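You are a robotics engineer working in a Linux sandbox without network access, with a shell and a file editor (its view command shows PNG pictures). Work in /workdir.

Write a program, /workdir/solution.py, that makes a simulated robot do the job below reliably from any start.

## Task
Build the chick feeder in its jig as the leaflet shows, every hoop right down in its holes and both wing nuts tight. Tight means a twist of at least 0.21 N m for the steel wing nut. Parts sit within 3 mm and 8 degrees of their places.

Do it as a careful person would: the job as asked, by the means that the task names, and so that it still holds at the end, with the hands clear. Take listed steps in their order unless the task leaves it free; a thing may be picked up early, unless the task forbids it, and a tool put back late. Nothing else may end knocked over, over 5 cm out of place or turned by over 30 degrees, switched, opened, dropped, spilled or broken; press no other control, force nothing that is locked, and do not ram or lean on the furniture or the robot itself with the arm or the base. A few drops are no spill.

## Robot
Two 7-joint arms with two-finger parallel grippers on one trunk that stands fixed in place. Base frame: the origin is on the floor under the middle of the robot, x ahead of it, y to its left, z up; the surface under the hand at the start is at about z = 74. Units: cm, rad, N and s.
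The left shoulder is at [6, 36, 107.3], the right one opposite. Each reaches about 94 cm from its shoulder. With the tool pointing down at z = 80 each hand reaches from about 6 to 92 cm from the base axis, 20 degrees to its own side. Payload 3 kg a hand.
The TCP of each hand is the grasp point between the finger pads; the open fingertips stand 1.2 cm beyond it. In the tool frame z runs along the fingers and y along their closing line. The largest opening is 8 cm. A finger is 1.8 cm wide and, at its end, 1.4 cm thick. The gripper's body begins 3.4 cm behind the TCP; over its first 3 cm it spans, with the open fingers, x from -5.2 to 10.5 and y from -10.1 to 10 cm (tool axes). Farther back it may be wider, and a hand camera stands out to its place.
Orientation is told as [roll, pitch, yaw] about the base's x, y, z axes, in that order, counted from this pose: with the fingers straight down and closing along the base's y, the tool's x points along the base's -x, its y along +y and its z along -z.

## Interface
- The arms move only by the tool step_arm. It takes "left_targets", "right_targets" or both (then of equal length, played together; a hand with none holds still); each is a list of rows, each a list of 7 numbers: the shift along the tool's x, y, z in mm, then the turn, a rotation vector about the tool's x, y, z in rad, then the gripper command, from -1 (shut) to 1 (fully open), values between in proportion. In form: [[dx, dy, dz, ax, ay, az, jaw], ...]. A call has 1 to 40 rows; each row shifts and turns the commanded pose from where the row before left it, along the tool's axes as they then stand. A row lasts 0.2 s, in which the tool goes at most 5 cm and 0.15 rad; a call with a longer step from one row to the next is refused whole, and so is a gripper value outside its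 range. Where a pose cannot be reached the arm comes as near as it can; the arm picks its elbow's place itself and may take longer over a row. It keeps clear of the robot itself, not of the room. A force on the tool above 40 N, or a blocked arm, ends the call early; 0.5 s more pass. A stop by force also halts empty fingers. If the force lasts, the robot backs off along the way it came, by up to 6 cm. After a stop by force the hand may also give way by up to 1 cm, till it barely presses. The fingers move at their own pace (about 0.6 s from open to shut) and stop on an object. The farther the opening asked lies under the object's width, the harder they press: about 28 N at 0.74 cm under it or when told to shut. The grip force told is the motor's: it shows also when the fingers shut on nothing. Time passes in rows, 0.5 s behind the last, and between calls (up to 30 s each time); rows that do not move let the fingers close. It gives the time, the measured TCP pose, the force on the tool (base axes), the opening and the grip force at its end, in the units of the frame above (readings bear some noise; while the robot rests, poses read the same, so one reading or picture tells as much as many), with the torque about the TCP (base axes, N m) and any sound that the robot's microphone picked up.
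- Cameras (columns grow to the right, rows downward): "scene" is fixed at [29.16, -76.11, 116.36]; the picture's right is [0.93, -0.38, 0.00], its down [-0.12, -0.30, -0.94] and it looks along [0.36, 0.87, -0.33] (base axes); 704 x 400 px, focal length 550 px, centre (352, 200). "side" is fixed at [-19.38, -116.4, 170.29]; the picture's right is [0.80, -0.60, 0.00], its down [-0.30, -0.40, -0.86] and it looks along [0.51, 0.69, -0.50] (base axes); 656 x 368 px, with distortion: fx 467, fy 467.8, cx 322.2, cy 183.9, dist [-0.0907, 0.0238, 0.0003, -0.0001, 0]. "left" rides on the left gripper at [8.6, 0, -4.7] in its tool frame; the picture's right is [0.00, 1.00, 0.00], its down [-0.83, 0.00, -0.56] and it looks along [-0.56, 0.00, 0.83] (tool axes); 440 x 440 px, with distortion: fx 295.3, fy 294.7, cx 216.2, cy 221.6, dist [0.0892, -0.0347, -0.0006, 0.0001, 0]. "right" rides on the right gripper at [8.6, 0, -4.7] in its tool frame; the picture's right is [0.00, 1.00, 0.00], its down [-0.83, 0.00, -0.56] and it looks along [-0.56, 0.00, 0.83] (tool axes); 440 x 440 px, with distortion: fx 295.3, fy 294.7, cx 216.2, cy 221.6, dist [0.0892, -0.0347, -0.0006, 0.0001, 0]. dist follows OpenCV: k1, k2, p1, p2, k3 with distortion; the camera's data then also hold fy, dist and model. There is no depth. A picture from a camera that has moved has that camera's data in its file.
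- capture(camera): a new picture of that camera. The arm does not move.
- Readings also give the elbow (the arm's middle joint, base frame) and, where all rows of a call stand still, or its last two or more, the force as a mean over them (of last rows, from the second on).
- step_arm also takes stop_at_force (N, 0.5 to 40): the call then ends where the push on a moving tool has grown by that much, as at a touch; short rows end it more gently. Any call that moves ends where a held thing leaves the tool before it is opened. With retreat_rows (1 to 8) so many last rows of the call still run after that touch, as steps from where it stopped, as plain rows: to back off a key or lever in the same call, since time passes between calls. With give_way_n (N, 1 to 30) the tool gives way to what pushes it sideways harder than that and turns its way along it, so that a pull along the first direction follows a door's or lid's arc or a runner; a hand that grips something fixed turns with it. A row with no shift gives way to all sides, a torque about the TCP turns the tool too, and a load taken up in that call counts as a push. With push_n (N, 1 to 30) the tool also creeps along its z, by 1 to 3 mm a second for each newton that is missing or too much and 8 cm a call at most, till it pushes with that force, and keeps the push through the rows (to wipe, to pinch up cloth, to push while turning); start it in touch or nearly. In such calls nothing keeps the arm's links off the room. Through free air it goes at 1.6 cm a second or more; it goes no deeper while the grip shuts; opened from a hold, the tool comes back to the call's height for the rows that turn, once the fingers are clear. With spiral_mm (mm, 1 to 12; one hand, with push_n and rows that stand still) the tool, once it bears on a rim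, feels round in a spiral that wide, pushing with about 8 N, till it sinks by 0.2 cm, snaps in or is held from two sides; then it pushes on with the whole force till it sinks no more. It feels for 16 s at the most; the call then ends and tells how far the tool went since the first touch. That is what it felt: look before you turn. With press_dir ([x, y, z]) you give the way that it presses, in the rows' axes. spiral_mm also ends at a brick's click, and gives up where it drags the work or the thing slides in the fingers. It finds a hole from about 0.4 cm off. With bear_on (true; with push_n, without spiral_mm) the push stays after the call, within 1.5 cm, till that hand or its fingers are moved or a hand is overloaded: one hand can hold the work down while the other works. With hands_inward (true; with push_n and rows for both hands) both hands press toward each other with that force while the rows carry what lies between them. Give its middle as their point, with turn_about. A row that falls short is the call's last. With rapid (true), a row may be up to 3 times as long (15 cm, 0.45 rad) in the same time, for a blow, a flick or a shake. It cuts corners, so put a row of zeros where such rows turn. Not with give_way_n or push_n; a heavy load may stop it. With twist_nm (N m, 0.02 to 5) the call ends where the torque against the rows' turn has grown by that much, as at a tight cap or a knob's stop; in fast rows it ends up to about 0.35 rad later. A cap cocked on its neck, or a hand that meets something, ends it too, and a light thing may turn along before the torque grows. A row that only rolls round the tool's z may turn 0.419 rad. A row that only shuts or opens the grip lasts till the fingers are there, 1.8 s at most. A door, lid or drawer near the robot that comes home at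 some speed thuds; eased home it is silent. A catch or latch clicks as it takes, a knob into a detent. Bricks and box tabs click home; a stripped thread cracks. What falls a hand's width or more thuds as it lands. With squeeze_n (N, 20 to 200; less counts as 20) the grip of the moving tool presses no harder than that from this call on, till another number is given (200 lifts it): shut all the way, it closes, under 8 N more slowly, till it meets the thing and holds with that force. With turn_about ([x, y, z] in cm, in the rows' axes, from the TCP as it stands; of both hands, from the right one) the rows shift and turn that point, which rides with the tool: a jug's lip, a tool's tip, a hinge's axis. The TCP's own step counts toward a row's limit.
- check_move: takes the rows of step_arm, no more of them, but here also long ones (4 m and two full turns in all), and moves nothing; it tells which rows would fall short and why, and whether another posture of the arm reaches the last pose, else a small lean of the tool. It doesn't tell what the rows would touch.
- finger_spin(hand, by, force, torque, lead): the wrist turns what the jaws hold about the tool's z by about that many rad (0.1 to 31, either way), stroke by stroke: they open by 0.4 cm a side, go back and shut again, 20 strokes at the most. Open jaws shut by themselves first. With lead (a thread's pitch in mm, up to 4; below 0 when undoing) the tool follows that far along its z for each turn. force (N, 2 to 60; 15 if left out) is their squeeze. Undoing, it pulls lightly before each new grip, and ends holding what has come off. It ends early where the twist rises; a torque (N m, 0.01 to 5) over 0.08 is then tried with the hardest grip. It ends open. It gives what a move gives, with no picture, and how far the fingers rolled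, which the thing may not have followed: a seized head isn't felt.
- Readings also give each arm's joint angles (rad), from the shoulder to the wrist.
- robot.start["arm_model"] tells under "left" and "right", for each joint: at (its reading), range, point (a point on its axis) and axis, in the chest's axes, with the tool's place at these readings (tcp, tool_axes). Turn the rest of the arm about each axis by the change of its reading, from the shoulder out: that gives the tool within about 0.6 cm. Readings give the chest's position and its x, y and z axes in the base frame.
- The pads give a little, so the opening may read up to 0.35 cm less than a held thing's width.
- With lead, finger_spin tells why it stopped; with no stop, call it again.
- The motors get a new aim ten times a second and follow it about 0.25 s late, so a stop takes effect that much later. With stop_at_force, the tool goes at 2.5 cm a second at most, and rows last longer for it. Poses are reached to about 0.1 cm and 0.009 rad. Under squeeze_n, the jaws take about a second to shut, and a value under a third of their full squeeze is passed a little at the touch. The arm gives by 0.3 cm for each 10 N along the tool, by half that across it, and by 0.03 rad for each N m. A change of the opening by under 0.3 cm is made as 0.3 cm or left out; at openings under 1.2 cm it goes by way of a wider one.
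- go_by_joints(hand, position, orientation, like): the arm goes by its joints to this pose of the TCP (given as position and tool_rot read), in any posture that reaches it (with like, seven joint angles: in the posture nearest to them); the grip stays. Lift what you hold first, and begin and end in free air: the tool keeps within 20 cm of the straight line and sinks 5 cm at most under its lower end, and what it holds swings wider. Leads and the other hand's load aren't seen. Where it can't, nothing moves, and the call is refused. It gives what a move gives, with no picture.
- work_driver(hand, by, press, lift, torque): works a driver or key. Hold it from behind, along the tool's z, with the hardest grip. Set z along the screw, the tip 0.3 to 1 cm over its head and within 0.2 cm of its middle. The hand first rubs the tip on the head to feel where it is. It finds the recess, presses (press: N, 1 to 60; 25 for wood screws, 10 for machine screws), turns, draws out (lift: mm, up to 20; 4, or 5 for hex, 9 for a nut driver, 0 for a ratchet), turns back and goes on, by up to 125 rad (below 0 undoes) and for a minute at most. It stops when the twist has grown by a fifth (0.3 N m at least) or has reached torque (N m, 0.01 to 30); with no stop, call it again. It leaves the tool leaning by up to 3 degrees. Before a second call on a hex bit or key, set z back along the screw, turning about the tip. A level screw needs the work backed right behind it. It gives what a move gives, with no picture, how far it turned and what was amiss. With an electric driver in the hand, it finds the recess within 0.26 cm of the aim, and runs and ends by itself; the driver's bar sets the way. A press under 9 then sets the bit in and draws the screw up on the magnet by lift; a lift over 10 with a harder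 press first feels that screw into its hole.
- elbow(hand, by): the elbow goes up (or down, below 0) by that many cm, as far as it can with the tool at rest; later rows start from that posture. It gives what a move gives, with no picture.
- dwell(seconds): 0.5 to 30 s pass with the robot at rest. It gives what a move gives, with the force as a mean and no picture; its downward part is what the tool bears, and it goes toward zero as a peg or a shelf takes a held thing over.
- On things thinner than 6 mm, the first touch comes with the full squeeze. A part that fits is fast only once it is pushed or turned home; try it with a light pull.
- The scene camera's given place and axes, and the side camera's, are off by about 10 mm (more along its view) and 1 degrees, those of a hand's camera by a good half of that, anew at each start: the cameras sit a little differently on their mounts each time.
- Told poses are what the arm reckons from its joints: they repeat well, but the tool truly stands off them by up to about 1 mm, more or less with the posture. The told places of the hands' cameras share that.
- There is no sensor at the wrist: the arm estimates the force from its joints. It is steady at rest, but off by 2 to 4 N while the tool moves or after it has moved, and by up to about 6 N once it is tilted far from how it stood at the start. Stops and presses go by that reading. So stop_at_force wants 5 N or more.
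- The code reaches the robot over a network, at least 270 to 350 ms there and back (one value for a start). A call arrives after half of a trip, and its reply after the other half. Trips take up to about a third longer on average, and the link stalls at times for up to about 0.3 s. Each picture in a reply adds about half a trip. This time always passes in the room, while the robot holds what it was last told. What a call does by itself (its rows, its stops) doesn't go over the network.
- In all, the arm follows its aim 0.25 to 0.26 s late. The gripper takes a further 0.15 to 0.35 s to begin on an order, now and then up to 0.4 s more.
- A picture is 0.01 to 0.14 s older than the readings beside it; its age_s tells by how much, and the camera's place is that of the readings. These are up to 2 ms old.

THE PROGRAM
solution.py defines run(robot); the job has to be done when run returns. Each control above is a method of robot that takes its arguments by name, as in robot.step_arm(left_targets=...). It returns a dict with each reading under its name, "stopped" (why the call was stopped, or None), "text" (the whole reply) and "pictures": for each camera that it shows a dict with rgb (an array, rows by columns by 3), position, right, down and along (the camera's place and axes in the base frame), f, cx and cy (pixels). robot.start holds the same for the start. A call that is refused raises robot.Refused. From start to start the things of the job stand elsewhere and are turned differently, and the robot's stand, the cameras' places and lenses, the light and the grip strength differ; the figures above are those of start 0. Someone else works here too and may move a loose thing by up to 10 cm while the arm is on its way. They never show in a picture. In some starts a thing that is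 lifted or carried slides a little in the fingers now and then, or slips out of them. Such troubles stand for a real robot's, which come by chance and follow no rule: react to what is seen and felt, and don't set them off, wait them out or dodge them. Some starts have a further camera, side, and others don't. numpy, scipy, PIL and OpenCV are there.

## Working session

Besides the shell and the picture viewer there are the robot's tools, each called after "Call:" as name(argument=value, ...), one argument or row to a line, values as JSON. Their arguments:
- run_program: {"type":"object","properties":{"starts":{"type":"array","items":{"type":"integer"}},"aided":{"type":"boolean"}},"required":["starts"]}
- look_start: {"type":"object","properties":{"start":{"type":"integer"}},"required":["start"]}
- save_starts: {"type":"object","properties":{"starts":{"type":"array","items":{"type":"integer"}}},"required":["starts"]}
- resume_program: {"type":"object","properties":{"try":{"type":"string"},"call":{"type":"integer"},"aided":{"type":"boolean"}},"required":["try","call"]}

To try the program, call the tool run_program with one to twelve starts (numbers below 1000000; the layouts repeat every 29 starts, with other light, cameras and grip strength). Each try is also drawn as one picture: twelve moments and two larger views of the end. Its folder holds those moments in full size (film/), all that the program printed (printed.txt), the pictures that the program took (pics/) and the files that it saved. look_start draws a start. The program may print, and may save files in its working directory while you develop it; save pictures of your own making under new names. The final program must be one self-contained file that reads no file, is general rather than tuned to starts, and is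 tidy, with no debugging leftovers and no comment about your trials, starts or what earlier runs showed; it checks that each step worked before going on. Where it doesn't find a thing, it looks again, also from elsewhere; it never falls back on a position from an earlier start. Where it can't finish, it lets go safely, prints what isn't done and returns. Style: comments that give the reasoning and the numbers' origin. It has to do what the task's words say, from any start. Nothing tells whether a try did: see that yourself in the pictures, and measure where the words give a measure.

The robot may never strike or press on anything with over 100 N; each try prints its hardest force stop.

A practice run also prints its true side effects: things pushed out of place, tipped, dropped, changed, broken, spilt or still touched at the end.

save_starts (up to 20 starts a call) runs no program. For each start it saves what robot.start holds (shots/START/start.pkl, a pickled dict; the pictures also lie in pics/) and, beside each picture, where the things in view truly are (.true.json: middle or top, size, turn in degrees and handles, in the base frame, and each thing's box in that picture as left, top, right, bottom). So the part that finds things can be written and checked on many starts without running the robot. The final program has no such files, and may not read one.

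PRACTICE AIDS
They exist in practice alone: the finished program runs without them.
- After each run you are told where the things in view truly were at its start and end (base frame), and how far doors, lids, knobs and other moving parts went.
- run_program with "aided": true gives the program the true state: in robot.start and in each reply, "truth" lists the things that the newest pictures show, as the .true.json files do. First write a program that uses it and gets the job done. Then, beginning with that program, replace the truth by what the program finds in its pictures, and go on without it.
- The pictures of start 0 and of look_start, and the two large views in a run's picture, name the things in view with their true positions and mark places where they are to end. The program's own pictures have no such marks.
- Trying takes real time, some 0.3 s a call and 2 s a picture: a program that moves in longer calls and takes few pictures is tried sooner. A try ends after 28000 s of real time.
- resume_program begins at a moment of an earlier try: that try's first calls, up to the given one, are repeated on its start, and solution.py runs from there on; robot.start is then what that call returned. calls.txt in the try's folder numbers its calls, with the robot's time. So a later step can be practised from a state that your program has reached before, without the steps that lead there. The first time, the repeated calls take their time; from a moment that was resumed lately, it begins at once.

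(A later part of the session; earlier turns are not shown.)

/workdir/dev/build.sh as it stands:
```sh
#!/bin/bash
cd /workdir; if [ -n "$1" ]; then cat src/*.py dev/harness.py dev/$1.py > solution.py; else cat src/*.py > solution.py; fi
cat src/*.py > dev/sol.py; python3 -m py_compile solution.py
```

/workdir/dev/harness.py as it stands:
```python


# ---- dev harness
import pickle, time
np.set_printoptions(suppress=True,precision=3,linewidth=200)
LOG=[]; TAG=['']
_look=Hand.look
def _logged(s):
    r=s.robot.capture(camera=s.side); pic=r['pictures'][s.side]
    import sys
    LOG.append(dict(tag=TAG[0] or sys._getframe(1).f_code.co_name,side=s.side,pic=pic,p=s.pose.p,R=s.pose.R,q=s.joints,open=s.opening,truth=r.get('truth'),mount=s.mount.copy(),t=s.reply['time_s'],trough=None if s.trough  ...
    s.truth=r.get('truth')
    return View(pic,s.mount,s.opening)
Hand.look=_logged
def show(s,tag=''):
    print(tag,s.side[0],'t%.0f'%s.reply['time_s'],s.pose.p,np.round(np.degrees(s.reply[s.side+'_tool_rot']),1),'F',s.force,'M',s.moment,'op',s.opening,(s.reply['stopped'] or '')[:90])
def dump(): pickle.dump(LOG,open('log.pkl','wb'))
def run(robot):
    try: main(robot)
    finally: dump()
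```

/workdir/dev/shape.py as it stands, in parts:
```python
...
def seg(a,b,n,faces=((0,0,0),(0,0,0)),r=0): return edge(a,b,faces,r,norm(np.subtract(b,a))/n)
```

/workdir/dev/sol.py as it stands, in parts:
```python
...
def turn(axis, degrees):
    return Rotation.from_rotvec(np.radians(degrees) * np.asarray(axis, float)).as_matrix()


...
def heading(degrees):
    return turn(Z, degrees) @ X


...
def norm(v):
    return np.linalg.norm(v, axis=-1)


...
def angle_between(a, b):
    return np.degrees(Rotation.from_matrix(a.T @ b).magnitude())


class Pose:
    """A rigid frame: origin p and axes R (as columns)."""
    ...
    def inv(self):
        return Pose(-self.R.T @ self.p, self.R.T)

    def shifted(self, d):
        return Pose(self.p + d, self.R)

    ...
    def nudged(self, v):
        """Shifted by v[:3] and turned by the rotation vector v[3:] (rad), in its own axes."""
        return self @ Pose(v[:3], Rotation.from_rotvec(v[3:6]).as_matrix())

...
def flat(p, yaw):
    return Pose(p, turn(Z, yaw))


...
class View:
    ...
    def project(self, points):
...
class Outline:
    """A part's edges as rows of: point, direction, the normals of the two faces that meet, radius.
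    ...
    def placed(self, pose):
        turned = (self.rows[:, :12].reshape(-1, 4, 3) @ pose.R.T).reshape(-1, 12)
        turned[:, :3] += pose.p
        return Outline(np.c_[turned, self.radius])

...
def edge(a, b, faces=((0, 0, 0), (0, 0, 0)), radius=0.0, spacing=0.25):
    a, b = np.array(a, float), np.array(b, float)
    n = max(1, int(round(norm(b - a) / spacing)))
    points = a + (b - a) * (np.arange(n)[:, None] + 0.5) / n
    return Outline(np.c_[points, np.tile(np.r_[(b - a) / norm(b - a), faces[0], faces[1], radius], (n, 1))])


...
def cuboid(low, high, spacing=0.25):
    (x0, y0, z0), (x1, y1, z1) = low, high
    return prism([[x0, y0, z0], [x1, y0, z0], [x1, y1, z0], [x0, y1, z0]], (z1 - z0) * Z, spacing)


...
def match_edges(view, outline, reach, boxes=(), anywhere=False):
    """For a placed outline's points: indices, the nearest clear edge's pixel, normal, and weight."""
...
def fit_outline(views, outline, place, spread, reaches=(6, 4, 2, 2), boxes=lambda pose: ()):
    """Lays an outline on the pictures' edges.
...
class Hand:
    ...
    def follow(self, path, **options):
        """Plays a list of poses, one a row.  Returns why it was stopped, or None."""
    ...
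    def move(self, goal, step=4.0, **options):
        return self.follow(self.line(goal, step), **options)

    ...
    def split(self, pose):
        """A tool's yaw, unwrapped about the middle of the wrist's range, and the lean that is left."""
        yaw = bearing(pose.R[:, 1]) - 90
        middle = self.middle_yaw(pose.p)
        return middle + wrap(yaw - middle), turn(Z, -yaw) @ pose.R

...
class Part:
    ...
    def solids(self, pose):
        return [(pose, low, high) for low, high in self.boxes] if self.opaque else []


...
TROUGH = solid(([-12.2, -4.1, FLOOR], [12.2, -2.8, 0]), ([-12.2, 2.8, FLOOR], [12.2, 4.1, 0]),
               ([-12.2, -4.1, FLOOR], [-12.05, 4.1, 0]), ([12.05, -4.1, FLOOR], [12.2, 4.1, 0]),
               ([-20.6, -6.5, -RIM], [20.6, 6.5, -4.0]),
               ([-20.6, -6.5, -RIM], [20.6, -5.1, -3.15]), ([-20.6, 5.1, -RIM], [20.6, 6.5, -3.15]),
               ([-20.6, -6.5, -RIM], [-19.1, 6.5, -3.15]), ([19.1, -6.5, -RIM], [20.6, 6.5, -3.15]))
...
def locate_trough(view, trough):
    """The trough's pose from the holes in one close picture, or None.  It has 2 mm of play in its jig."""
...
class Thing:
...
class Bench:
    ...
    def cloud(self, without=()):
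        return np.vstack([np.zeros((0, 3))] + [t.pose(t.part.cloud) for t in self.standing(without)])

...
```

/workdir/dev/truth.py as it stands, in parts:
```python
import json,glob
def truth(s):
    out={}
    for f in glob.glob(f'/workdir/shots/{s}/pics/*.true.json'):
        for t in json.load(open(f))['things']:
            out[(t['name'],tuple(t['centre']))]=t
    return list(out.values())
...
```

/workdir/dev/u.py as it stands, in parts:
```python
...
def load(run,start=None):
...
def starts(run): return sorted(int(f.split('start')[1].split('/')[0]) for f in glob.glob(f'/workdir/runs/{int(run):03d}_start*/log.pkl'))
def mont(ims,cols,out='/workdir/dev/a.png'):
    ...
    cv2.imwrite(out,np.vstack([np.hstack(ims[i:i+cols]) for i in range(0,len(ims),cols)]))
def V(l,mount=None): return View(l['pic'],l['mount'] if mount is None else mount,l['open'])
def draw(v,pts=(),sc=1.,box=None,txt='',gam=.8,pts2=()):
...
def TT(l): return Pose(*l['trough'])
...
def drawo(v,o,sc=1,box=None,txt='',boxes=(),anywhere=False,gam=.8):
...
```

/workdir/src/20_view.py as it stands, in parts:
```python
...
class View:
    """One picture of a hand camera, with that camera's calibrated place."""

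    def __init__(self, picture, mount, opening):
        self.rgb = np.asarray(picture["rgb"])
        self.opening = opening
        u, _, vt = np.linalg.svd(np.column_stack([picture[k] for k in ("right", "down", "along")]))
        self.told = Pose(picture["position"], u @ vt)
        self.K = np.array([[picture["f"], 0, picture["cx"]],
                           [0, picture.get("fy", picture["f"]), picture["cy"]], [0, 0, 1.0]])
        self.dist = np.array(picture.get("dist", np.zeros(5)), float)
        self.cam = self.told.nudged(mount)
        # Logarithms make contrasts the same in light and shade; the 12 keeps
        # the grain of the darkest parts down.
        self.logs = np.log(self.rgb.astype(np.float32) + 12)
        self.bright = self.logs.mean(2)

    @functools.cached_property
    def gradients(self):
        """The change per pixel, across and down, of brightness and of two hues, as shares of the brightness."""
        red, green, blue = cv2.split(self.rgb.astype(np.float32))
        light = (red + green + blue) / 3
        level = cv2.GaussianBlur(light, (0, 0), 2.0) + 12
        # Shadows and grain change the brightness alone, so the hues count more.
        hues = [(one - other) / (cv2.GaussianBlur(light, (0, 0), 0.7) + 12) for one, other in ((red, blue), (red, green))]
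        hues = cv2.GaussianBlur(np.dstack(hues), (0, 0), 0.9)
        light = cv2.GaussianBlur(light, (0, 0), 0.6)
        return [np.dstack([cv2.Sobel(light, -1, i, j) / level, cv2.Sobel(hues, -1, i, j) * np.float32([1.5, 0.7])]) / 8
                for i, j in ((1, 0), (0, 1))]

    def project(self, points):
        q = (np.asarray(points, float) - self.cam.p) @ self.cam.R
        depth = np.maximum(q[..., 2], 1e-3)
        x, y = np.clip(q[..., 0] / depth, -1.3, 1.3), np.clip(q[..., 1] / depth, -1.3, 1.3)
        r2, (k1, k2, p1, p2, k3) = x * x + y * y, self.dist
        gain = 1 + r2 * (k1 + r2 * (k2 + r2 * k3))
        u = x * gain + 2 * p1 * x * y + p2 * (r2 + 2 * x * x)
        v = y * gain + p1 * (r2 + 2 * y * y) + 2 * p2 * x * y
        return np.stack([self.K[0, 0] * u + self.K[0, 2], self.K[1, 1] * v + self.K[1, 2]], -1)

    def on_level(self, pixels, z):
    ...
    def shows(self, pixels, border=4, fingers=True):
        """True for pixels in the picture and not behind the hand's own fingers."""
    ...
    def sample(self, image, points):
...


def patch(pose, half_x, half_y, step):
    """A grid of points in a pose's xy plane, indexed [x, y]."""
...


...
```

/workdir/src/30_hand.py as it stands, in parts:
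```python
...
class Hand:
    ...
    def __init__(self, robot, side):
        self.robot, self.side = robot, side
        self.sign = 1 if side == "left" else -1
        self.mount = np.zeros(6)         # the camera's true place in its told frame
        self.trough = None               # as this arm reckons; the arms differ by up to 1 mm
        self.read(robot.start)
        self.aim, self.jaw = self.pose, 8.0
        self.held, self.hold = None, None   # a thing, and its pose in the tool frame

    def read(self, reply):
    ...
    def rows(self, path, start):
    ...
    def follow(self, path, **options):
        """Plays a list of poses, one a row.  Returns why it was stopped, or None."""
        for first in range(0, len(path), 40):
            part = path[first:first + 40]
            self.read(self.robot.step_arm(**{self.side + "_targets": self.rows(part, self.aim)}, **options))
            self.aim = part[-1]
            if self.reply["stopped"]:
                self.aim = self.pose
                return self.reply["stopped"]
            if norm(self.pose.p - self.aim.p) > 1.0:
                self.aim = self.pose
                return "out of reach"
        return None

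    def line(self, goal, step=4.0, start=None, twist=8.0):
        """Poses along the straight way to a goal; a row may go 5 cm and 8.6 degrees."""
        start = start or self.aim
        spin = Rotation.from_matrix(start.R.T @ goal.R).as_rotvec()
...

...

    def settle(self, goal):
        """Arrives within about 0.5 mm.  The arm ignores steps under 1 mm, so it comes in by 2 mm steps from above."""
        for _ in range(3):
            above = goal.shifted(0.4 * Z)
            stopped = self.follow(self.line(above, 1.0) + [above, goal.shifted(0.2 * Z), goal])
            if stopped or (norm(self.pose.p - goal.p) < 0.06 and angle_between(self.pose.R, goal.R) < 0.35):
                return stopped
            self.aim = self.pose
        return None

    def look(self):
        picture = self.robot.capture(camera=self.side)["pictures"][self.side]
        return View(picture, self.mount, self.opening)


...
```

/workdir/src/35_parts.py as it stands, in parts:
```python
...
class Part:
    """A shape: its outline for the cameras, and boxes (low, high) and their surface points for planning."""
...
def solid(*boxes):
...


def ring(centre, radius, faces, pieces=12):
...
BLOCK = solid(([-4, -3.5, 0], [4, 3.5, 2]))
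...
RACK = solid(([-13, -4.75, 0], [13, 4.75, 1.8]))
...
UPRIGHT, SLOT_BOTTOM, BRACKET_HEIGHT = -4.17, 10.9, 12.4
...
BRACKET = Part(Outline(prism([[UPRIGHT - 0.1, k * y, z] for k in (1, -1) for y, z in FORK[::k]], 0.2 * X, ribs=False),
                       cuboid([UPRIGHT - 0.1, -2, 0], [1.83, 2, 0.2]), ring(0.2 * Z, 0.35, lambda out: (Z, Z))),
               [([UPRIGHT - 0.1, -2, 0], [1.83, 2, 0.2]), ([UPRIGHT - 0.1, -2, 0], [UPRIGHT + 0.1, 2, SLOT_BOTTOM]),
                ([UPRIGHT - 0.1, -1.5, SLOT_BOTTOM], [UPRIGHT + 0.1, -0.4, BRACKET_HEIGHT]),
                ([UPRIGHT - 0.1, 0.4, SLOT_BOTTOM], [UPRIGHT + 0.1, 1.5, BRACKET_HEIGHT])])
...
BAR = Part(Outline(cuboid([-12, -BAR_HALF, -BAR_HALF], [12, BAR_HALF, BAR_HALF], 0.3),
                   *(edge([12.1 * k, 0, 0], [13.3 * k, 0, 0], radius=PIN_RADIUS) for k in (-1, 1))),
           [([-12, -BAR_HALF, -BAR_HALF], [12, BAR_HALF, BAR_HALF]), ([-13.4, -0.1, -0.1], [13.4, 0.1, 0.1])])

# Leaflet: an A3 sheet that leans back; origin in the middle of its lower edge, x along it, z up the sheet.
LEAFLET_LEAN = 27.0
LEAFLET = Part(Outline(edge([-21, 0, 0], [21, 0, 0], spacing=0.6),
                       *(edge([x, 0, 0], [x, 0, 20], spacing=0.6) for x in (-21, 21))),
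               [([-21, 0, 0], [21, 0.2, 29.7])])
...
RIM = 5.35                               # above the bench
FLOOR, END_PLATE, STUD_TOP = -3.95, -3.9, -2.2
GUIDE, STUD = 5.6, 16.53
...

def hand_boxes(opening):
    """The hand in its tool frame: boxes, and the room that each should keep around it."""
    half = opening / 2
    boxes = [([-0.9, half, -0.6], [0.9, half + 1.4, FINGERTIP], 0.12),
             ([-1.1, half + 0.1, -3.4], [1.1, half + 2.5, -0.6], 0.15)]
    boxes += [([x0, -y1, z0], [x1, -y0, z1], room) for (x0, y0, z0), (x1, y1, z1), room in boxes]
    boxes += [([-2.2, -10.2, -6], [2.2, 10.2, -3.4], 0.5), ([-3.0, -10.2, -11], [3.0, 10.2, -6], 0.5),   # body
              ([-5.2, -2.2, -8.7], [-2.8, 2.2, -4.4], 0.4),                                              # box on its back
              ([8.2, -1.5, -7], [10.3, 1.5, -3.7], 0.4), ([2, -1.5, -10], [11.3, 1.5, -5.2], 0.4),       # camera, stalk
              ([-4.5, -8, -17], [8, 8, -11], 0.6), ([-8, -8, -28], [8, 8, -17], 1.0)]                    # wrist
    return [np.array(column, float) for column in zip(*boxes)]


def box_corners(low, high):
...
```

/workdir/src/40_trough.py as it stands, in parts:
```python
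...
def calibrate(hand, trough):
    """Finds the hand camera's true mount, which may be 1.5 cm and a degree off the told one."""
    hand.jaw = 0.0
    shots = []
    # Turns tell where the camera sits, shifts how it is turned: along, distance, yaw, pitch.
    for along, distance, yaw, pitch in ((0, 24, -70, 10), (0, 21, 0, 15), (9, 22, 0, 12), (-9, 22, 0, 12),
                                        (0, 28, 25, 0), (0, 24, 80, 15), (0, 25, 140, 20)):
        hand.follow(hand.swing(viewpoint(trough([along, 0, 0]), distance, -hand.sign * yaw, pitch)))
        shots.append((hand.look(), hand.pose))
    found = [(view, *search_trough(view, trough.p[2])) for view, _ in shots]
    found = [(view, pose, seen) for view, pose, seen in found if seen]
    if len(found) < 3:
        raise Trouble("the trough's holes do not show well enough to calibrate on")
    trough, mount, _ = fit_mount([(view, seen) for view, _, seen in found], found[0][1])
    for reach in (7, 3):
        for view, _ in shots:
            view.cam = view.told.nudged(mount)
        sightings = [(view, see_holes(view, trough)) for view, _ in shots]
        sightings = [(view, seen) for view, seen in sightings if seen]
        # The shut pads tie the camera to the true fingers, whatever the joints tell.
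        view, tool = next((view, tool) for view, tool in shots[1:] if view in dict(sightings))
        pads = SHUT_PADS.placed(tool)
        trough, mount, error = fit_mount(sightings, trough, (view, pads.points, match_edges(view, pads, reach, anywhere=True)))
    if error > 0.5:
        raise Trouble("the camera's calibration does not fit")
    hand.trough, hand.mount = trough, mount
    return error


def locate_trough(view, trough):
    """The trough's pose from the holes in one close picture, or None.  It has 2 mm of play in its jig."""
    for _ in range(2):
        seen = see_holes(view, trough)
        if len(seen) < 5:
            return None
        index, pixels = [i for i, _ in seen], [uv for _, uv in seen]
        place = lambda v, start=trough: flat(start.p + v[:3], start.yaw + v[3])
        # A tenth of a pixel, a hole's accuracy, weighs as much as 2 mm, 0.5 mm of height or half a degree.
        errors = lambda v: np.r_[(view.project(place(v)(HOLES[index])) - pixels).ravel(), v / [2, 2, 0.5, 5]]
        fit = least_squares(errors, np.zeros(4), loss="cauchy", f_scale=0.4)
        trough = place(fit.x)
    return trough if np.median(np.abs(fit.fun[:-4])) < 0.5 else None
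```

Call:
run_program(
  starts=[5],
)

```text
start 5: the program ran to its end; ended at 205 s after 133 calls; force stops 0; side effects: none; picture: runs/013_start5/film.png
truly, at the start (base frame, cm): trough partition middle [56.9, 28.3, 77.2], turned -123.0 degrees; trough partition middle [54.7, 24.9, 77.2], turned -123.0 degrees; wire hoop middle [75.7, 20.4, 77.5], turned -95.0 degrees; wire hoop middle [75.4, 17.2, 77.5], turned -95.0 degrees; wire hoop middle [75.2, 14.0, 77.5], turned -95.0 degrees; wire hoop middle [74.9, 10.8, 77.5], turned -95.0 degrees; wire hoop middle [74.6, 7.6, 77.5], turned -95.0 degrees; wire hoop middle [74.4, 4.5, 77.5], turned -95.0 degrees; wire hoop middle [74.1, 1.2, 77.5], turned -95.0 degrees; wire hoop middle [73.9, -1.9, 77.5], turned -95.0 degrees; fork bracket middle [45.0, -21.7, 80.2], turned -158.0 degrees; fork bracket middle [52.6, -46.6, 80.2], turned -77.0 degrees; red spinner bar middle [78.2, -24.4, 74.8], turned -90.0 degrees; steel wing nut middle [71.5, -22.7, 74.7], turned -70.0 degrees; steel wing nut middle [72.8, -16.4, 74.7], turned -134.0 degrees; partition block middle [55.8, 26.6, 75.0], turned -123.0 degrees
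truly, at the end (base frame, cm): trough partition middle [56.9, 28.3, 77.2], turned -123.0 degrees; trough partition middle [54.7, 24.9, 77.2], turned -123.0 degrees; wire hoop middle [75.7, 20.4, 77.5], turned -95.0 degrees; wire hoop middle [75.4, 17.2, 77.5], turned -95.0 degrees; wire hoop middle [75.2, 14.0, 77.5], turned -95.0 degrees; wire hoop middle [74.9, 10.8, 77.5], turned -95.0 degrees; wire hoop middle [74.6, 7.6, 77.5], turned -95.0 degrees; wire hoop middle [74.4, 4.5, 77.5], turned -95.0 degrees; wire hoop middle [74.1, 1.2, 77.5], turned -95.0 degrees; wire hoop middle [73.9, -1.9, 77.5], turned -95.0 degrees; fork bracket middle [45.0, -21.7, 80.2], turned -158.0 degrees; fork bracket middle [52.6, -46.6, 80.2], turned -77.0 degrees; red spinner bar middle [78.2, -24.4, 74.8], turned -90.0 degrees; steel wing nut middle [71.5, -22.7, 74.7], turned -70.0 degrees; steel wing nut middle [72.8, -16.4, 74.7], turned -134.0 degrees; hoop block middle [74.8, 9.2, 74.9], turned -95.0 degrees
1 [-2, -9, 2, 0, 11, 11] [-6, -9, -5, 0, 11, 11] [1, -7, -5, 0, 11, 11] [-6, -5, -5, 0, 11, 11]
.25 [-5, -12, -3, 0, 11, 11] [-3, -10, 0, 0, 11, 11] [-2, -9, -4, 0, 11, 11] [-2, -7, -2, 0, 11, 11]
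.12 [-2, -3, 1, 0, 11, 11] [-5, -4, 7, 0, 11, 11] [1, -5, 9, 0, 11, 11] [-4, -6, 11, 0, 11, 11]
.12f [-7, -2, 18, 0, 11, 11] [1, -4, 17, 0, 11, 11] [-6, -8, 27, 0, 11, 11] [0, -8, 25, 0, 11, 11]
.05 [-2, -5, 28, 0, 11, 11] [-3, -3, 36, 0, 11, 11] [-5, -5, 31, 0, 11, 11] [-4, -5, 31, 0, 11, 11]
seq 0.125 [0, -6, 29] [3, -8, 34] [0, -8, 33] [1, -10, 35] [4, -9, 35] [3, -10, 36] [1, -6, 33]
seq 0.25 [-1, -6, 36] [-2, -8, 35] [2, -9, 35] [-2, -7, 35] [-2, -8, 38] [0, -7, 39] [0, -8, 37]
wait [0, -8, 37] [0, -8, 36] [0, -8, 36]
latx [-5, -8, 36] [-1, -6, 36] [-7, -6, 37] [-4, -2, 36] [-10, -3, 37] [0, -9, 35]
1 [-4, -5, 32, 0, 11, 11] [-5, -3, 39, 0, 11, 11] [-4, -5, 40, 0, 0, 11] [1, -8, 34, 0, 11, 11]
.25 [2, -7, 34, 0, 11, 11] [-1, -7, 39, 0, 11, 11] [-4, -7, 39, 0, 11, 11] [-4, -8, 39, 0, 11, 11]
.12 [-2, -4, 40, 0, 11, 11] [-1, -8, 42, 0, 11, 11] [-1, -8, 43, 0, 11, 11] [-2, -3, 51, 0, 11, 11]
.12f [-2, -6, 56, 0, 11, 11] [-2, -8, 62, 0, 11, 11] [-3, -3, 66, 0, 11, 11] [-3, 0, 70, 0, 11, 11]
.05 [-3, -6, 68, 0, 11, 11] [-7, -4, 65, 0, 11, 11] [-3, -1, 70, 0, 11, 11] [-2, -4, 71, 0, 11, 11]
seq 0.125 [-1, -11, 68] [-3, -5, 67] [-2, -7, 70] [-2, -7, 71] [1, -8, 75] [1, -10, 81] [0, -7, 75]
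seq 0.25 [-3, -7, 78] [-2, -6, 78] [-4, -8, 78] [-2, -8, 72] [-3, -8, 77] [-2, 1, 75] [-6, -7, 74]
wait [-6, -7, 76] [-6, -7, 76] [-6, -7, 75]
latx [-11, -7, 75] [-2, -1, 75] [-8, -1, 77] [-5, -1, 76] [-10, -1, 77] [-3, -8, 75]
```

```bash
cd /workdir
cd dev; cat > t.py <<'E'
from shape import *
def tro(s):
    yo,yi,xi,xo,xe,ye,ze,st,zt,zw,yw=s
    E=[]
    for k in(-1,1):
        E+=[seg([-11.8,k*yo,0],[11.8,k*yo,0],40,(Z,k*Y)),seg([-11.8,k*yi,0],[11.8,k*yi,0],40,(Z,-k*Y)),
            seg([k*xi,-2.5,zw],[k*xi,2.5,zw],12,(Z,-k*X)),seg([k*xo,-3.9,zw],[k*xo,3.9,zw],16,(Z,k*X)),seg([k*xe,-4.7,ze],[k*xe,4.7,ze],16,(Z,Z)),
            seg([k*st,0,-3.6],[k*st,0,-2.4],6,r=.3)]
        E+=[seg([k*13,j*ye,ze],[k*18.7,j*ye,ze],10,(Z,Z)) for j in(-1,1)]
        E+=[seg(k*st*X+.27*heading(a)+zt*Z,k*st*X+.27*heading(a+45)+zt*Z,1,(Z,Z)) for a in range(0,360,45)]
    return Outline(*E)
boxes=lambda p:[(p,[-12.0,-4,-3.9],[12.0,-2.9,-.1]),(p,[-12.0,2.9,-3.9],[12.0,4,-.1]),(p,[12.07,-4,-3.9],[12.15,4,-.1]),(p,[-12.15,-4,-3.9],[-12.07,4,-.1])]+TROUGH.solids(p)[5:]
s0=np.array([4.1,2.8,12.05,12.2,19,5,-3.9,16.53,-2.2,0,0])
ims=[]
for s in (0,5,12,28):
    L=load(11,s); it=[]
    for side in ('left','right'):
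        last=[l for l in L if l['side']==side][-1]
        for l in L:
            if l['side']==side and l['tag'] in('guide','calibrate'):
                v=V(l,last['mount']); T=locate_trough(v,TT(last))
                if T: it.append(([v],T,boxes))
    sh=s0.copy()
    for reach in (4,2,1.5):
        M=[match_edges(vs[0],tro(sh).placed(T),reach,bx(T)) for vs,T,bx in it]
        def err(x):
            O=tro(x); return np.concatenate([(x-s0)/.3]+[((vs[0].project(T(O.points[i]))-px)*n).sum(1)*w**.5 for (vs,T,_),(i,px,n,w) in zip(it,M)])
        f=least_squares(err,sh,loss='cauchy',f_scale=.25*reach,max_nfev=8); sh=f.x
    print(len(it),dict(zip('yo yi xi xo xe ye ze stud zt zw'.split(),sh.round(3).tolist())),np.median(np.abs(f.fun)).round(2))
    vs,T,_=it[7+(s%2)]; ims.append(drawo(vs[0],tro(sh).placed(T),1.6,(160,0,440,300),boxes=boxes(T)))
mont(ims,4)
E
python3 t.py
```

```text
18 {'yo': 4.136, 'yi': 2.787, 'xi': 12.019, 'xo': 12.182, 'xe': 18.953, 'ye': 4.981, 'ze': -3.829, 'stud': 16.561, 'zt': -2.011, 'zw': 0.006} 0.2
18 {'yo': 4.136, 'yi': 2.782, 'xi': 12.011, 'xo': 12.009, 'xe': 18.976, 'ye': 4.983, 'ze': -3.842, 'stud': 16.553, 'zt': -2.04, 'zw': 0.008} 0.2
18 {'yo': 4.143, 'yi': 2.785, 'xi': 12.006, 'xo': 12.004, 'xe': 18.977, 'ye': 4.988, 'ze': -3.834, 'stud': 16.548, 'zt': -2.061, 'zw': 0.007} 0.21
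18 {'yo': 4.133, 'yi': 2.786, 'xi': 12.025, 'xo': 12.022, 'xe': 19.007, 'ye': 4.998, 'ze': -3.891, 'stud': 16.569, 'zt': -2.011, 'zw': -0.01} 0.16
```

View /workdir/dev/a.png

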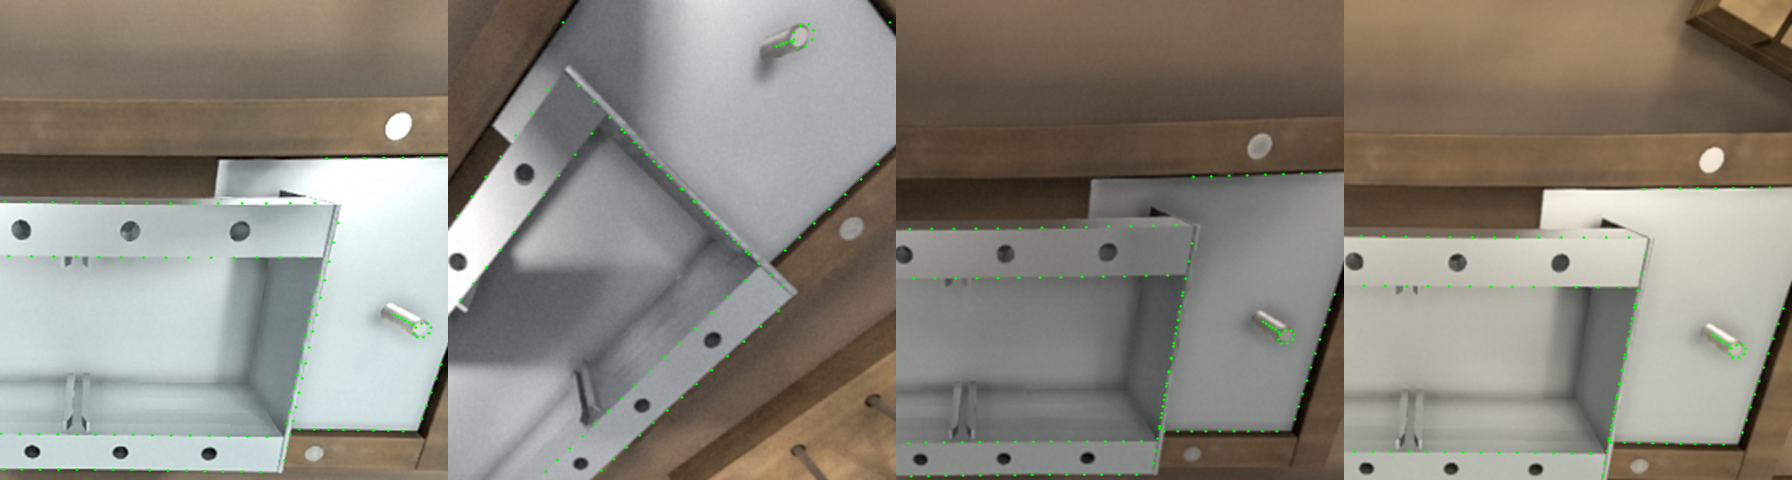

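```bash
cd /workdir/dev; cat >> u.py <<'E'
def survey_views(run,s):
    L=load(run,s)
    if run==10:
        M=pickle.load(open('/workdir/dev/m10.pkl','rb')); return [V(l,M[s,l['side']][0]) for l in L if l['tag']=='survey'],flat(*M[s,'left'][1:])
    return [V(l) for l in L if l['tag']=='survey'],TT(L[-1])
E
cat > t.py <<'E'
from u import *
vs,T=survey_views(11,28)
ims=[draw(v,sc=.75) for v in vs[:4]]+[draw(vs[5],sc=.75)]
for run,s,k in ((11,28,3),(11,12,3),(10,0,1),(10,14,3),(10,27,1)):
    v=survey_views(run,s)[0][k]
    lg=np.log(cv2.GaussianBlur(v.rgb.astype(np.float32),(0,0),1)+12)
    c=lg[...,0]-lg[...,2]; m=np.median(c); print(s,np.percentile(c,[1,5,25,50,75,95]).round(2))
    ims.append(cv2.resize(cv2.applyColorMap(np.clip((c-m+.5)*255/.8,0,255).astype(np.uint8),cv2.COLORMAP_TURBO),None,fx=.75,fy=.75))
mont(ims,5)
E
python3 t.py
```

```text
28 [-0.07 -0.05  0.06  0.32  0.39  0.55]
12 [-0.19 -0.17 -0.07  0.13  0.22  0.41]
0 [-0.15 -0.09  0.23  0.28  0.32  0.37]
14 [-0.09 -0.08  0.05  0.28  0.35  0.51]
27 [-0.09 -0.07  0.03  0.28  0.34  0.44]
```

View /workdir/dev/a.png

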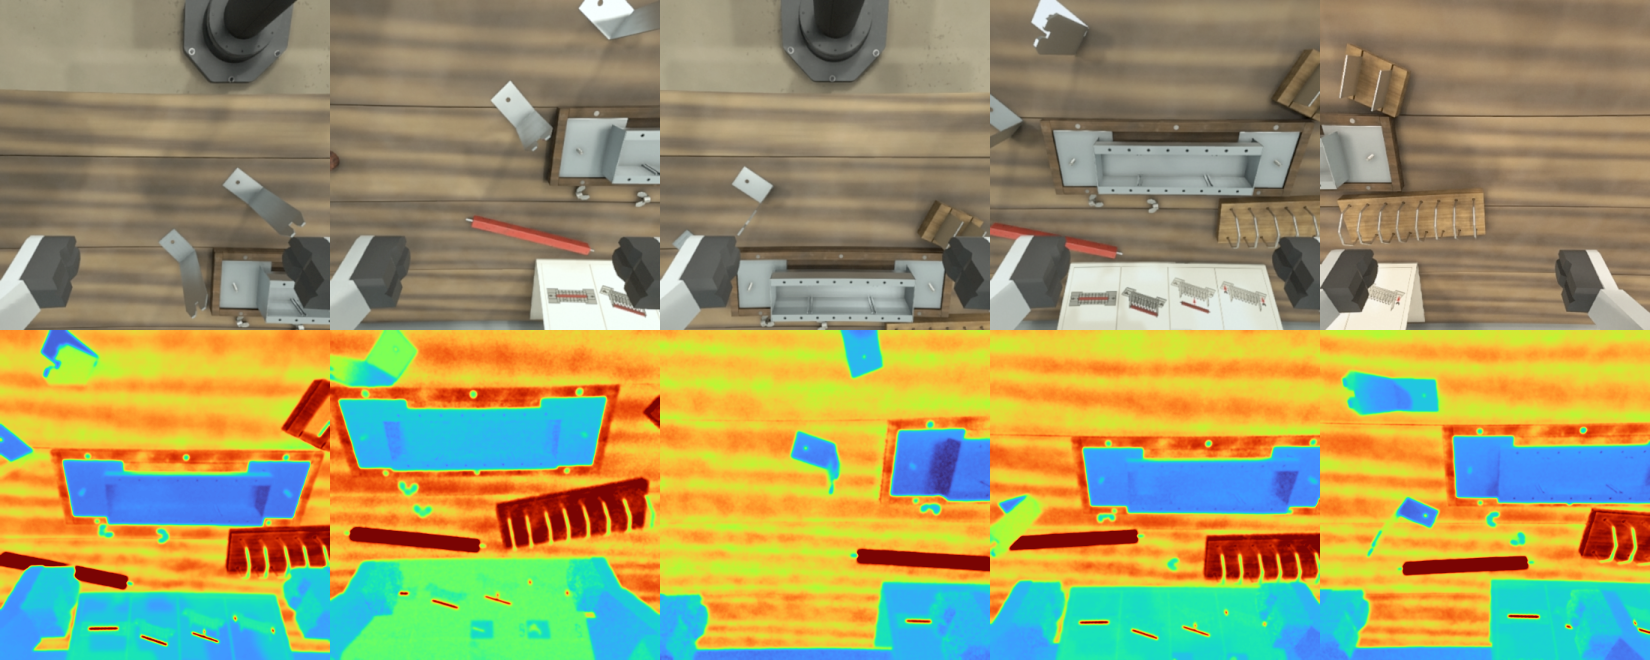

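```bash
cd /workdir && python3 - <<'E'
s=open('src/35_parts.py').read()
a=s.index('FLOOR, END_PLATE'); b=s.index('def hand_boxes')
s=s[:a]+'''FLOOR, END_PLATE, STUD_TOP = -3.95, -3.85, -2.15
GUIDE, STUD = 5.6, 16.55
HOLE_PITCH, HOLE_SPAN, HOLE_DIAMETER = 2.8, 6.9, 0.45
HOLES = np.array([[(i - 3.5) * HOLE_PITCH, side * HOLE_SPAN / 2, 0] for i in range(8) for side in (-1, 1)])
TROUGH_HALF = Outline(edge([-11.8, 4.137, 0], [11.8, 4.137, 0], (Z, Y), spacing=0.5),
                      edge([-11.8, 2.785, 0], [11.8, 2.785, 0], (Z, -Y), spacing=0.5),
                      edge([12.01, -2.5, 0], [12.01, 2.5, 0], (Z, -X)), edge([12.18, -3.9, 0], [12.18, 3.9, 0], (Z, X)),
                      edge([18.98, -4.7, END_PLATE], [18.98, 4.7, END_PLATE], (Z, Z)),
                      *(edge([13, y, END_PLATE], [18.7, y, END_PLATE], (Z, Z)) for y in (-4.99, 4.99)),
                      edge([STUD, 0, -3.5], [STUD, 0, -2.3], radius=0.3, spacing=0.1),
                      *(ring(hole, 0.24, lambda out: (Z, Z), 8) for hole in HOLES[::2]))
TROUGH_BOXES = [([-12.1, 2.85, FLOOR], [12.1, 4.1, 0]), ([12.04, -4.1, FLOOR], [12.17, 4.1, 0]),
                ([-20.6, 5.1, -RIM], [20.6, 6.6, -3.15]), ([19.1, -6.6, -RIM], [20.6, 6.6, -3.15]),
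                ([0, -6.6, -RIM], [20.6, 6.6, -4.0])]
TROUGH = Part(Outline(TROUGH_HALF, TROUGH_HALF.placed(flat([0, 0, 0], 180))),
              TROUGH_BOXES + [([-x1, -y1, z0], [-x0, -y0, z1]) for (x0, y0, z0), (x1, y1, z1) in TROUGH_BOXES])


'''+s[b:]
s=s.replace('''# Leaflet: an A3''','''# Wing nut: origin in the middle of its base, x along the wings.
NUT_RADIUS, NUT_BODY, NUT_HEIGHT, WING_REACH, WING_LEVEL = 0.675, 1.0, 2.0, 1.56, 1.3
NUT = solid(([-0.6, -0.6, 0], [0.6, 0.6, NUT_BODY]), ([-WING_REACH, -0.15, 0.6], [WING_REACH, 0.15, NUT_HEIGHT]))

# Leaflet: an A3''')
open('src/35_parts.py','w').write(s)

s=open('src/20_view.py').read()
s=s.replace('def __init__(self, picture, mount, opening):','def __init__(self, picture, mount, opening, hues):').replace('self.opening = opening\n','self.opening, self.hues = opening, hues\n')
s=s.replace('''    def project(self, points):''','''    @functools.cached_property
    def hue(self):
        """Log red over blue and log red over green."""
        logs = np.log(cv2.GaussianBlur(self.rgb.astype(np.float32), (0, 0), 0.8) + 12)
        return logs[..., :1] - logs[..., [2, 1]]

    def material(self, name):
        """From -1 to 1: how much each pixel looks like a material.  Warmth is 0 for steel and 1 for the bench."""
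        steel, bench = self.hues
        warmth = (self.hue[..., 0] - steel[0]) / (bench[0] - steel[0])
        red = (self.hue[..., 1] - bench[1] - 0.25) / 0.1
        likeness = {"steel": (0.55 - warmth) / 0.2, "paper": (0.65 - warmth) / 0.15, "red": red,
                    "pine": np.minimum((warmth - 1.33) / 0.2, -red)}[name]
        return np.clip(likeness, -1, 1).astype(np.float32)

    def project(self, points):''',1)
open('src/20_view.py','w').write(s)
s=open('src/30_hand.py').read()
s=s.replace('View(picture, self.mount, self.opening)','View(picture, self.mount, self.opening, self.hues)')
s=s.replace("        self.read(robot.start)\n","        self.hues = None                 # of steel and of the bench, in this camera's colour cast\n        self.read(robot.start)\n")
s=s.replace('''                return "out of reach"
''','''                return "out of reach"
            if not options and norm(start.p - self.aim.p) > 0.15:
                # The commanded pose creeps, and each move scatters by 0.3 mm: so trust each reading in part.
                off = self.aim.inv() @ self.pose
                self.aim = self.aim.nudged(0.4 * np.r_[off.p, Rotation.from_matrix(off.R).as_rotvec()])
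''')
s=s.replace('''            part = path[first:first + 40]
''','''            part, start = path[first:first + 40], self.aim
''').replace('self.rows(part, self.aim)','self.rows(part, start)')
a=s.index('    def settle'); b=s.index('    def look')
s=s[:a]+'''    def settle(self, goal, back=Z):
        """Arrives within about 0.5 mm.  The arm ignores steps under 1 mm, so it comes in by 2.5 mm steps."""
        for _ in range(3):
            stopped = self.follow(self.line(goal.shifted(0.5 * back), 1.0) + [goal.shifted(0.25 * back), goal])
            if stopped or (norm(self.pose.p - goal.p) < 0.08 and angle_between(self.pose.R, goal.R) < 0.4):
                break
        return stopped

'''+s[b:]
open('src/30_hand.py','w').write(s)

s=open('src/40_trough.py').read()
s=s[:s.index('def locate_trough')]
s=s.replace('''    hand.trough, hand.mount = trough, mount
    return error
''','''    hand.trough, hand.mount = trough, mount
    # The colour cast differs between cameras: take the hues of the trough's floor and of the bench around the jig.
    around = patch(Pose([0, 0, -RIM]), 24, 16, 0.5)
    areas = patch(Pose([0, 0, FLOOR]), 11, 2, 0.5), around[np.abs(around[..., 1]) > 8][None]
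    hand.hues = [np.median(np.vstack([view.sample(view.hue, trough(area))[view.shows(view.project(trough(area)))]
                                      for view, _ in shots]), axis=0) for area in areas]
''')
s+='''def locate_trough(views, trough, blockers=()):
    """The trough's pose in close pictures, or None.  It has 2 mm of play in its jig."""
    place = lambda v: flat(trough.p + v[:3], trough.yaw + v[3])
    pose, share = fit_outline(views, TROUGH.outline, place, np.array([0.2, 0.2, 0.03, 0.5]), (5, 3, 2, 1.5),
                              lambda pose: TROUGH.solids(pose) + list(blockers))
    return pose if share > 0.5 else None

'''
open('src/40_trough.py','w').write(s)
for f in ('dev/harness.py','dev/u.py'):
    s=open(f).read()
    s=s.replace('return View(pic,s.mount,s.opening)','return View(pic,s.mount,s.opening,s.hues)').replace("mount=s.mount.copy(),","mount=s.mount.copy(),hues=s.hues,aim=(s.aim.p,s.aim.R),hold=s.held and (s.held.name,s.hold.p,s.hold.R),")
    s=s.replace("else mount,l['open'])","else mount,l['open'],l.get('hues'))")
    open(f,'w').write(s)
E
cat > src/55_search.py <<'E'

# ------------------------------------------------------ searching for things

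CELL = 0.4                               # of the search grid
WORK_AREA = (30, 96), (-60, 52)          # what the arms reach of the bench


def sheet(half_x, half_y, z, step=1.0):
    return patch(Pose([0, 0, z]), half_x, half_y, step).reshape(-1, 3)


def fence(half_x, half_y, z, step=1.0):
    """Points along a rectangle's sides."""
    corners = np.array([[-1, -1, 1], [1, -1, 1], [1, 1, 1], [-1, 1, 1], [-1, -1, 1]]) * [half_x, half_y, z]
    return np.vstack([edge(a, b, spacing=step).points for a, b in zip(corners, corners[1:])])


def up_the_leaflet(xs, heights):
    return np.array([[x, z * np.tan(np.radians(LEAFLET_LEAN)), z] for x in xs for z in heights])


# For each kind: its material, points that should show it, points that should not, and the yaws to try.
LOOKS = {
    "leaflet": ("paper", up_the_leaflet(np.linspace(-20.3, 20.3, 15), (0.8, 3)),
                np.vstack([up_the_leaflet(np.linspace(-20, 20, 15), [-0.8]),
                           up_the_leaflet((-22.5, -21.8, 21.8, 22.5), (0, 0.8, 3))]), np.arange(-130, -49, 2)),
    "rack": ("pine", sheet(12.6, 4.2, 1.8, 1.4), fence(13.8, 5.6, 1.8), np.arange(0, 180, 3)),
    "block": ("pine", sheet(3.3, 3.3, 2, 1.1), fence(4.9, 4.4, 2), np.arange(0, 180, 6)),
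    "bar": ("red", sheet(11.6, 0.4, 1.2, 0.4)[::2], fence(13, 1.9, 1.2), np.arange(0, 180, 2)),
    "bracket": ("steel", np.vstack([sheet(2.4, 1.6, 0.2, 0.8) - 1.2 * X,
                                    [[UPRIGHT, y, z] for y in (-1.4, -0.5, 0.5, 1.4) for z in (2, 5, 8, 10.5)]]),
                np.vstack([[[2.5, y, 0.2] for y in np.linspace(-2, 2, 7)],
                           [[x, y, 0.2] for x in np.linspace(-2, 2, 6) for y in (-2.6, 2.6)],
                           [[UPRIGHT, y, z] for y in (-2.7, 2.7) for z in (5, 8, 10.5)]]), np.arange(0, 360, 6)),
    "nut": ("steel", sheet(0.8, 0.4, 1, 0.4), fence(2.2, 1.8, 1, 0.8), np.arange(0, 180, 30)),
}


def covered(view, things, grow=3):
    """A mask of the pixels in which known things or the fingers show."""
    mask = np.zeros(view.bright.shape, np.uint8)
    for thing in things:
        solids = thing.part.boxes if thing.part.opaque else [(thing.part.cloud.min(0), thing.part.cloud.max(0))]
        for low, high in solids:
            points = thing.pose(cuboid(low, high, 2.0).points)
            points = np.vstack([points, thing.pose(box_corners(np.array([low]), np.array([high]))[0])])
            points = points[(points - view.cam.p) @ view.cam.R[:, 2] > 2]
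            if len(points) > 2:
                cv2.fillConvexPoly(mask, cv2.convexHull(np.round(view.project(points)).astype(np.int32)), 1)
    mask = cv2.dilate(mask, np.ones((2 * grow + 1,) * 2))
    return (mask > 0) | ~view.shows(np.indices(mask.shape)[::-1].transpose(1, 2, 0), 1)


def candidates(views, kind, known, height, area=WORK_AREA, count=4):
    """The best few (score, flat pose) at which the pictures' colours look like a thing of some kind."""
    material, inside, outside, yaws = LOOKS[kind]
    rim = int(np.abs(np.vstack([inside, outside])[:, :2]).max() * 1.1 / CELL) + 4
    xs, ys = (np.arange(low - rim * CELL, high + rim * CELL, CELL) for low, high in area)
    seen = [(~covered(view, known)).astype(np.float32) for view in views]
    images = [np.dstack([view.material(material) * clear, clear]) for view, clear in zip(views, seen)]
    maps = {}
    for z in set(np.r_[inside[:, 2], outside[:, 2]]):
        grid = np.stack(np.meshgrid(xs, ys, [height + z], indexing="ij"), -1)[:, :, 0]
        total = sum(view.sample(image, grid) for view, image in zip(views, images))
        maps[z] = total[..., 0] / np.maximum(total[..., 1], 1)
    best = np.full((len(xs) - 2 * rim, len(ys) - 2 * rim), -np.inf, np.float32)
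    best_yaw = np.zeros_like(best)
    for yaw in yaws:
        score = np.zeros_like(best)
        for points, weight in ((inside, 0.5 / len(inside)), (outside, -0.5 / len(outside))):
            cells = np.round(points @ turn(Z, yaw).T / CELL).astype(int) + rim
            for (i, j, _), z in zip(cells, points[:, 2]):
                score += weight * maps[z][i:i + len(best), j:j + best.shape[1]]
        best_yaw[score > best] = yaw
        best = np.maximum(best, score)
    found = []
    for _ in range(count):
        i, j = np.unravel_index(best.argmax(), best.shape)
        found.append((float(best[i, j]), flat([xs[i + rim], ys[j + rim], height], best_yaw[i, j])))
        best[max(i - 5, 0):i + 6, max(j - 5, 0):j + 6] = -np.inf
    return found

E
dev/build.sh; cd dev; cat >> u.py <<'E'
def hues_of(run,s,side,T,mount):
    shots=[V(l,mount) for l in load(run,s) if l['side']==side and l['tag'] in('cal','calibrate')]
    ar=patch(Pose([0,0,-RIM]),24,16,.5); areas=patch(Pose([0,0,FLOOR]),11,2,.5),ar[np.abs(ar[...,1])>8][None]
    return [np.median(np.vstack([v.sample(v.hue,T(a))[v.shows(v.project(T(a)))] for v in shots]),axis=0) for a in areas]
def survey2(run,s):
    vs,T=survey_views(run,s)
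    for side,part in (('right',vs[:4]),('left',vs[4:])):
        m=Rotation.from_matrix((part[0].told.inv()@part[0].cam).R).as_rotvec(); m=np.r_[(part[0].told.inv()@part[0].cam).p,m]
        h=hues_of(run,s,side,T,m)
        for v in part: v.hues=h
    return vs,T
E
cat > t.py <<'E'
from u import *
import time
NM=dict(bar='red spinner bar',bracket='fork bracket',nut='steel wing nut',block='partition block')
for run in (10,11):
  for s in starts(run):
    vs,T=survey2(run,s); known=[Thing('t',TROUGH,T)]; t0=time.time(); out=[]
    for kind,n in (('leaflet',1),('rack',1),('block',1),('bar',1),('bracket',2),('nut',2)):
      for k in range(n):
        C=candidates(vs,kind,known,74,count=3); sc,P=C[0]
        part=dict(leaflet=LEAFLET,rack=RACK,block=BLOCK,bar=BAR,bracket=BRACKET,nut=solid(([-1.6,-1.2,0],[1.6,1.2,1.4])))[kind]
        c=P([-1.2,0,0]) if kind=='bracket' else P.p
        if kind=='leaflet': P=P@Pose([0,0,0],turn(X,-LEAFLET_LEAN)); out.append('(%.0f %.0f %.0f)'%(P.p[0],P.p[1],P.yaw))
        if kind=='bar': P=P.shifted(.85*Z)
        known.append(Thing(kind,part,P))
        tt=[t['centre'] for t in truth(s) if t['name']==NM.get(kind)]
        if kind=='rack': tt=[np.mean([t['centre'] for t in truth(s) if t['name']=='wire hoop'],0)]
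        e=min([norm((c-t)[:2]) for t in tt] or [-1])
        out.append('%s %.2f e%.1f'%(kind[:3],sc,e))
      out.append('[%.2f]'%candidates(vs,kind,known,74,count=1)[0][0])
    print(s,*out,'%.0fs'%(time.time()-t0))
E
python3 t.py
```

```text
0 (90 1 -92) lea 0.94 e-1.0 [0.49] rac 0.65 e0.7 [0.31] blo 0.59 e0.5 [0.50] bar 0.92 e0.3 [0.29] bra 0.88 e0.3 bra 0.63 e1.1 [0.46] nut 0.46 e23.8 nut 0.40 e0.2 [0.39] 2s
3 (88 -6 -90) lea 0.99 e-1.0 [0.50] rac 0.67 e0.5 [0.32] blo 0.63 e-1.0 [0.49] bar 1.00 e0.2 [0.48] bra 0.87 e0.1 bra 0.75 e0.5 [0.43] nut 0.83 e0.5 nut 0.47 e0.4 [0.43] 3s
8 (90 -4 -92) lea 0.98 e-1.0 [0.50] rac 0.69 e0.7 [0.32] blo 0.55 e0.5 [0.45] bar 0.99 e0.3 [0.47] bra 0.80 e0.4 bra 0.78 e0.4 [0.45] nut 0.94 e0.2 nut 0.61 e0.4 [0.41] 3s
9 (83 -2 -90) lea 0.88 e-1.0 [0.47] rac 0.64 e0.9 [0.28] blo 0.57 e0.8 [0.49] bar 1.00 e0.2 [0.48] bra 0.91 e0.3 bra 0.72 e0.3 [0.41] nut 0.91 e0.4 nut 0.91 e0.3 [0.62] 3s
14 (90 -2 -88) lea 0.94 e-1.0 [0.48] rac 0.67 e1.1 [0.31] blo 0.63 e0.6 [0.43] bar 0.94 e0.6 [0.28] bra 0.92 e0.2 bra 0.60 e0.3 [0.45] nut 0.94 e0.7 nut 0.51 e23.2 [0.46] 3s
27 (89 -9 -92) lea 1.00 e-1.0 [0.49] rac 0.58 e0.8 [0.32] blo 0.63 e-1.0 [0.48] bar 0.86 e1.9 [0.28] bra 0.97 e0.5 bra 0.81 e0.2 [0.49] nut 0.90 e0.7 nut 0.86 e0.3 [0.40] 3s
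0 (89 1 -92) lea 0.93 e-1.0 [0.49] rac 0.64 e0.8 [0.31] blo 0.57 e0.5 [0.48] bar 0.95 e0.3 [0.28] bra 0.89 e0.3 bra 0.58 e1.1 [0.47] nut 0.53 e0.2 nut 0.46 e24.5 [0.43] 3s
5 (84 -5 -88) lea 1.00 e-1.0 [0.49] rac 0.70 e0.5 [0.32] blo 0.57 e0.3 [0.48] bar 1.00 e0.2 [0.28] bra 0.80 e0.2 bra 0.39 e0.7 [0.39] nut 0.89 e0.3 nut 0.87 e0.6 [0.69] 3s
12 (85 -9 -90) lea 1.00 e-1.0 [0.50] rac 0.68 e0.5 [0.33] blo 0.53 e0.3 [0.48] bar 0.93 e0.3 [0.28] bra 0.77 e0.3 bra 0.75 e0.3 [0.42] nut 0.86 e0.5 nut 0.79 e0.2 [0.41] 3s
28 (94 -2 -92) lea 0.98 e-1.0 [0.49] rac 0.56 e0.7 [0.31] blo 0.46 e0.5 [0.45] bar 0.87 e0.2 [0.28] bra 0.88 e0.3 bra 0.73 e0.1 [0.48] nut 0.81 e0.4 nut 0.66 e0.7 [0.39] 3s
```

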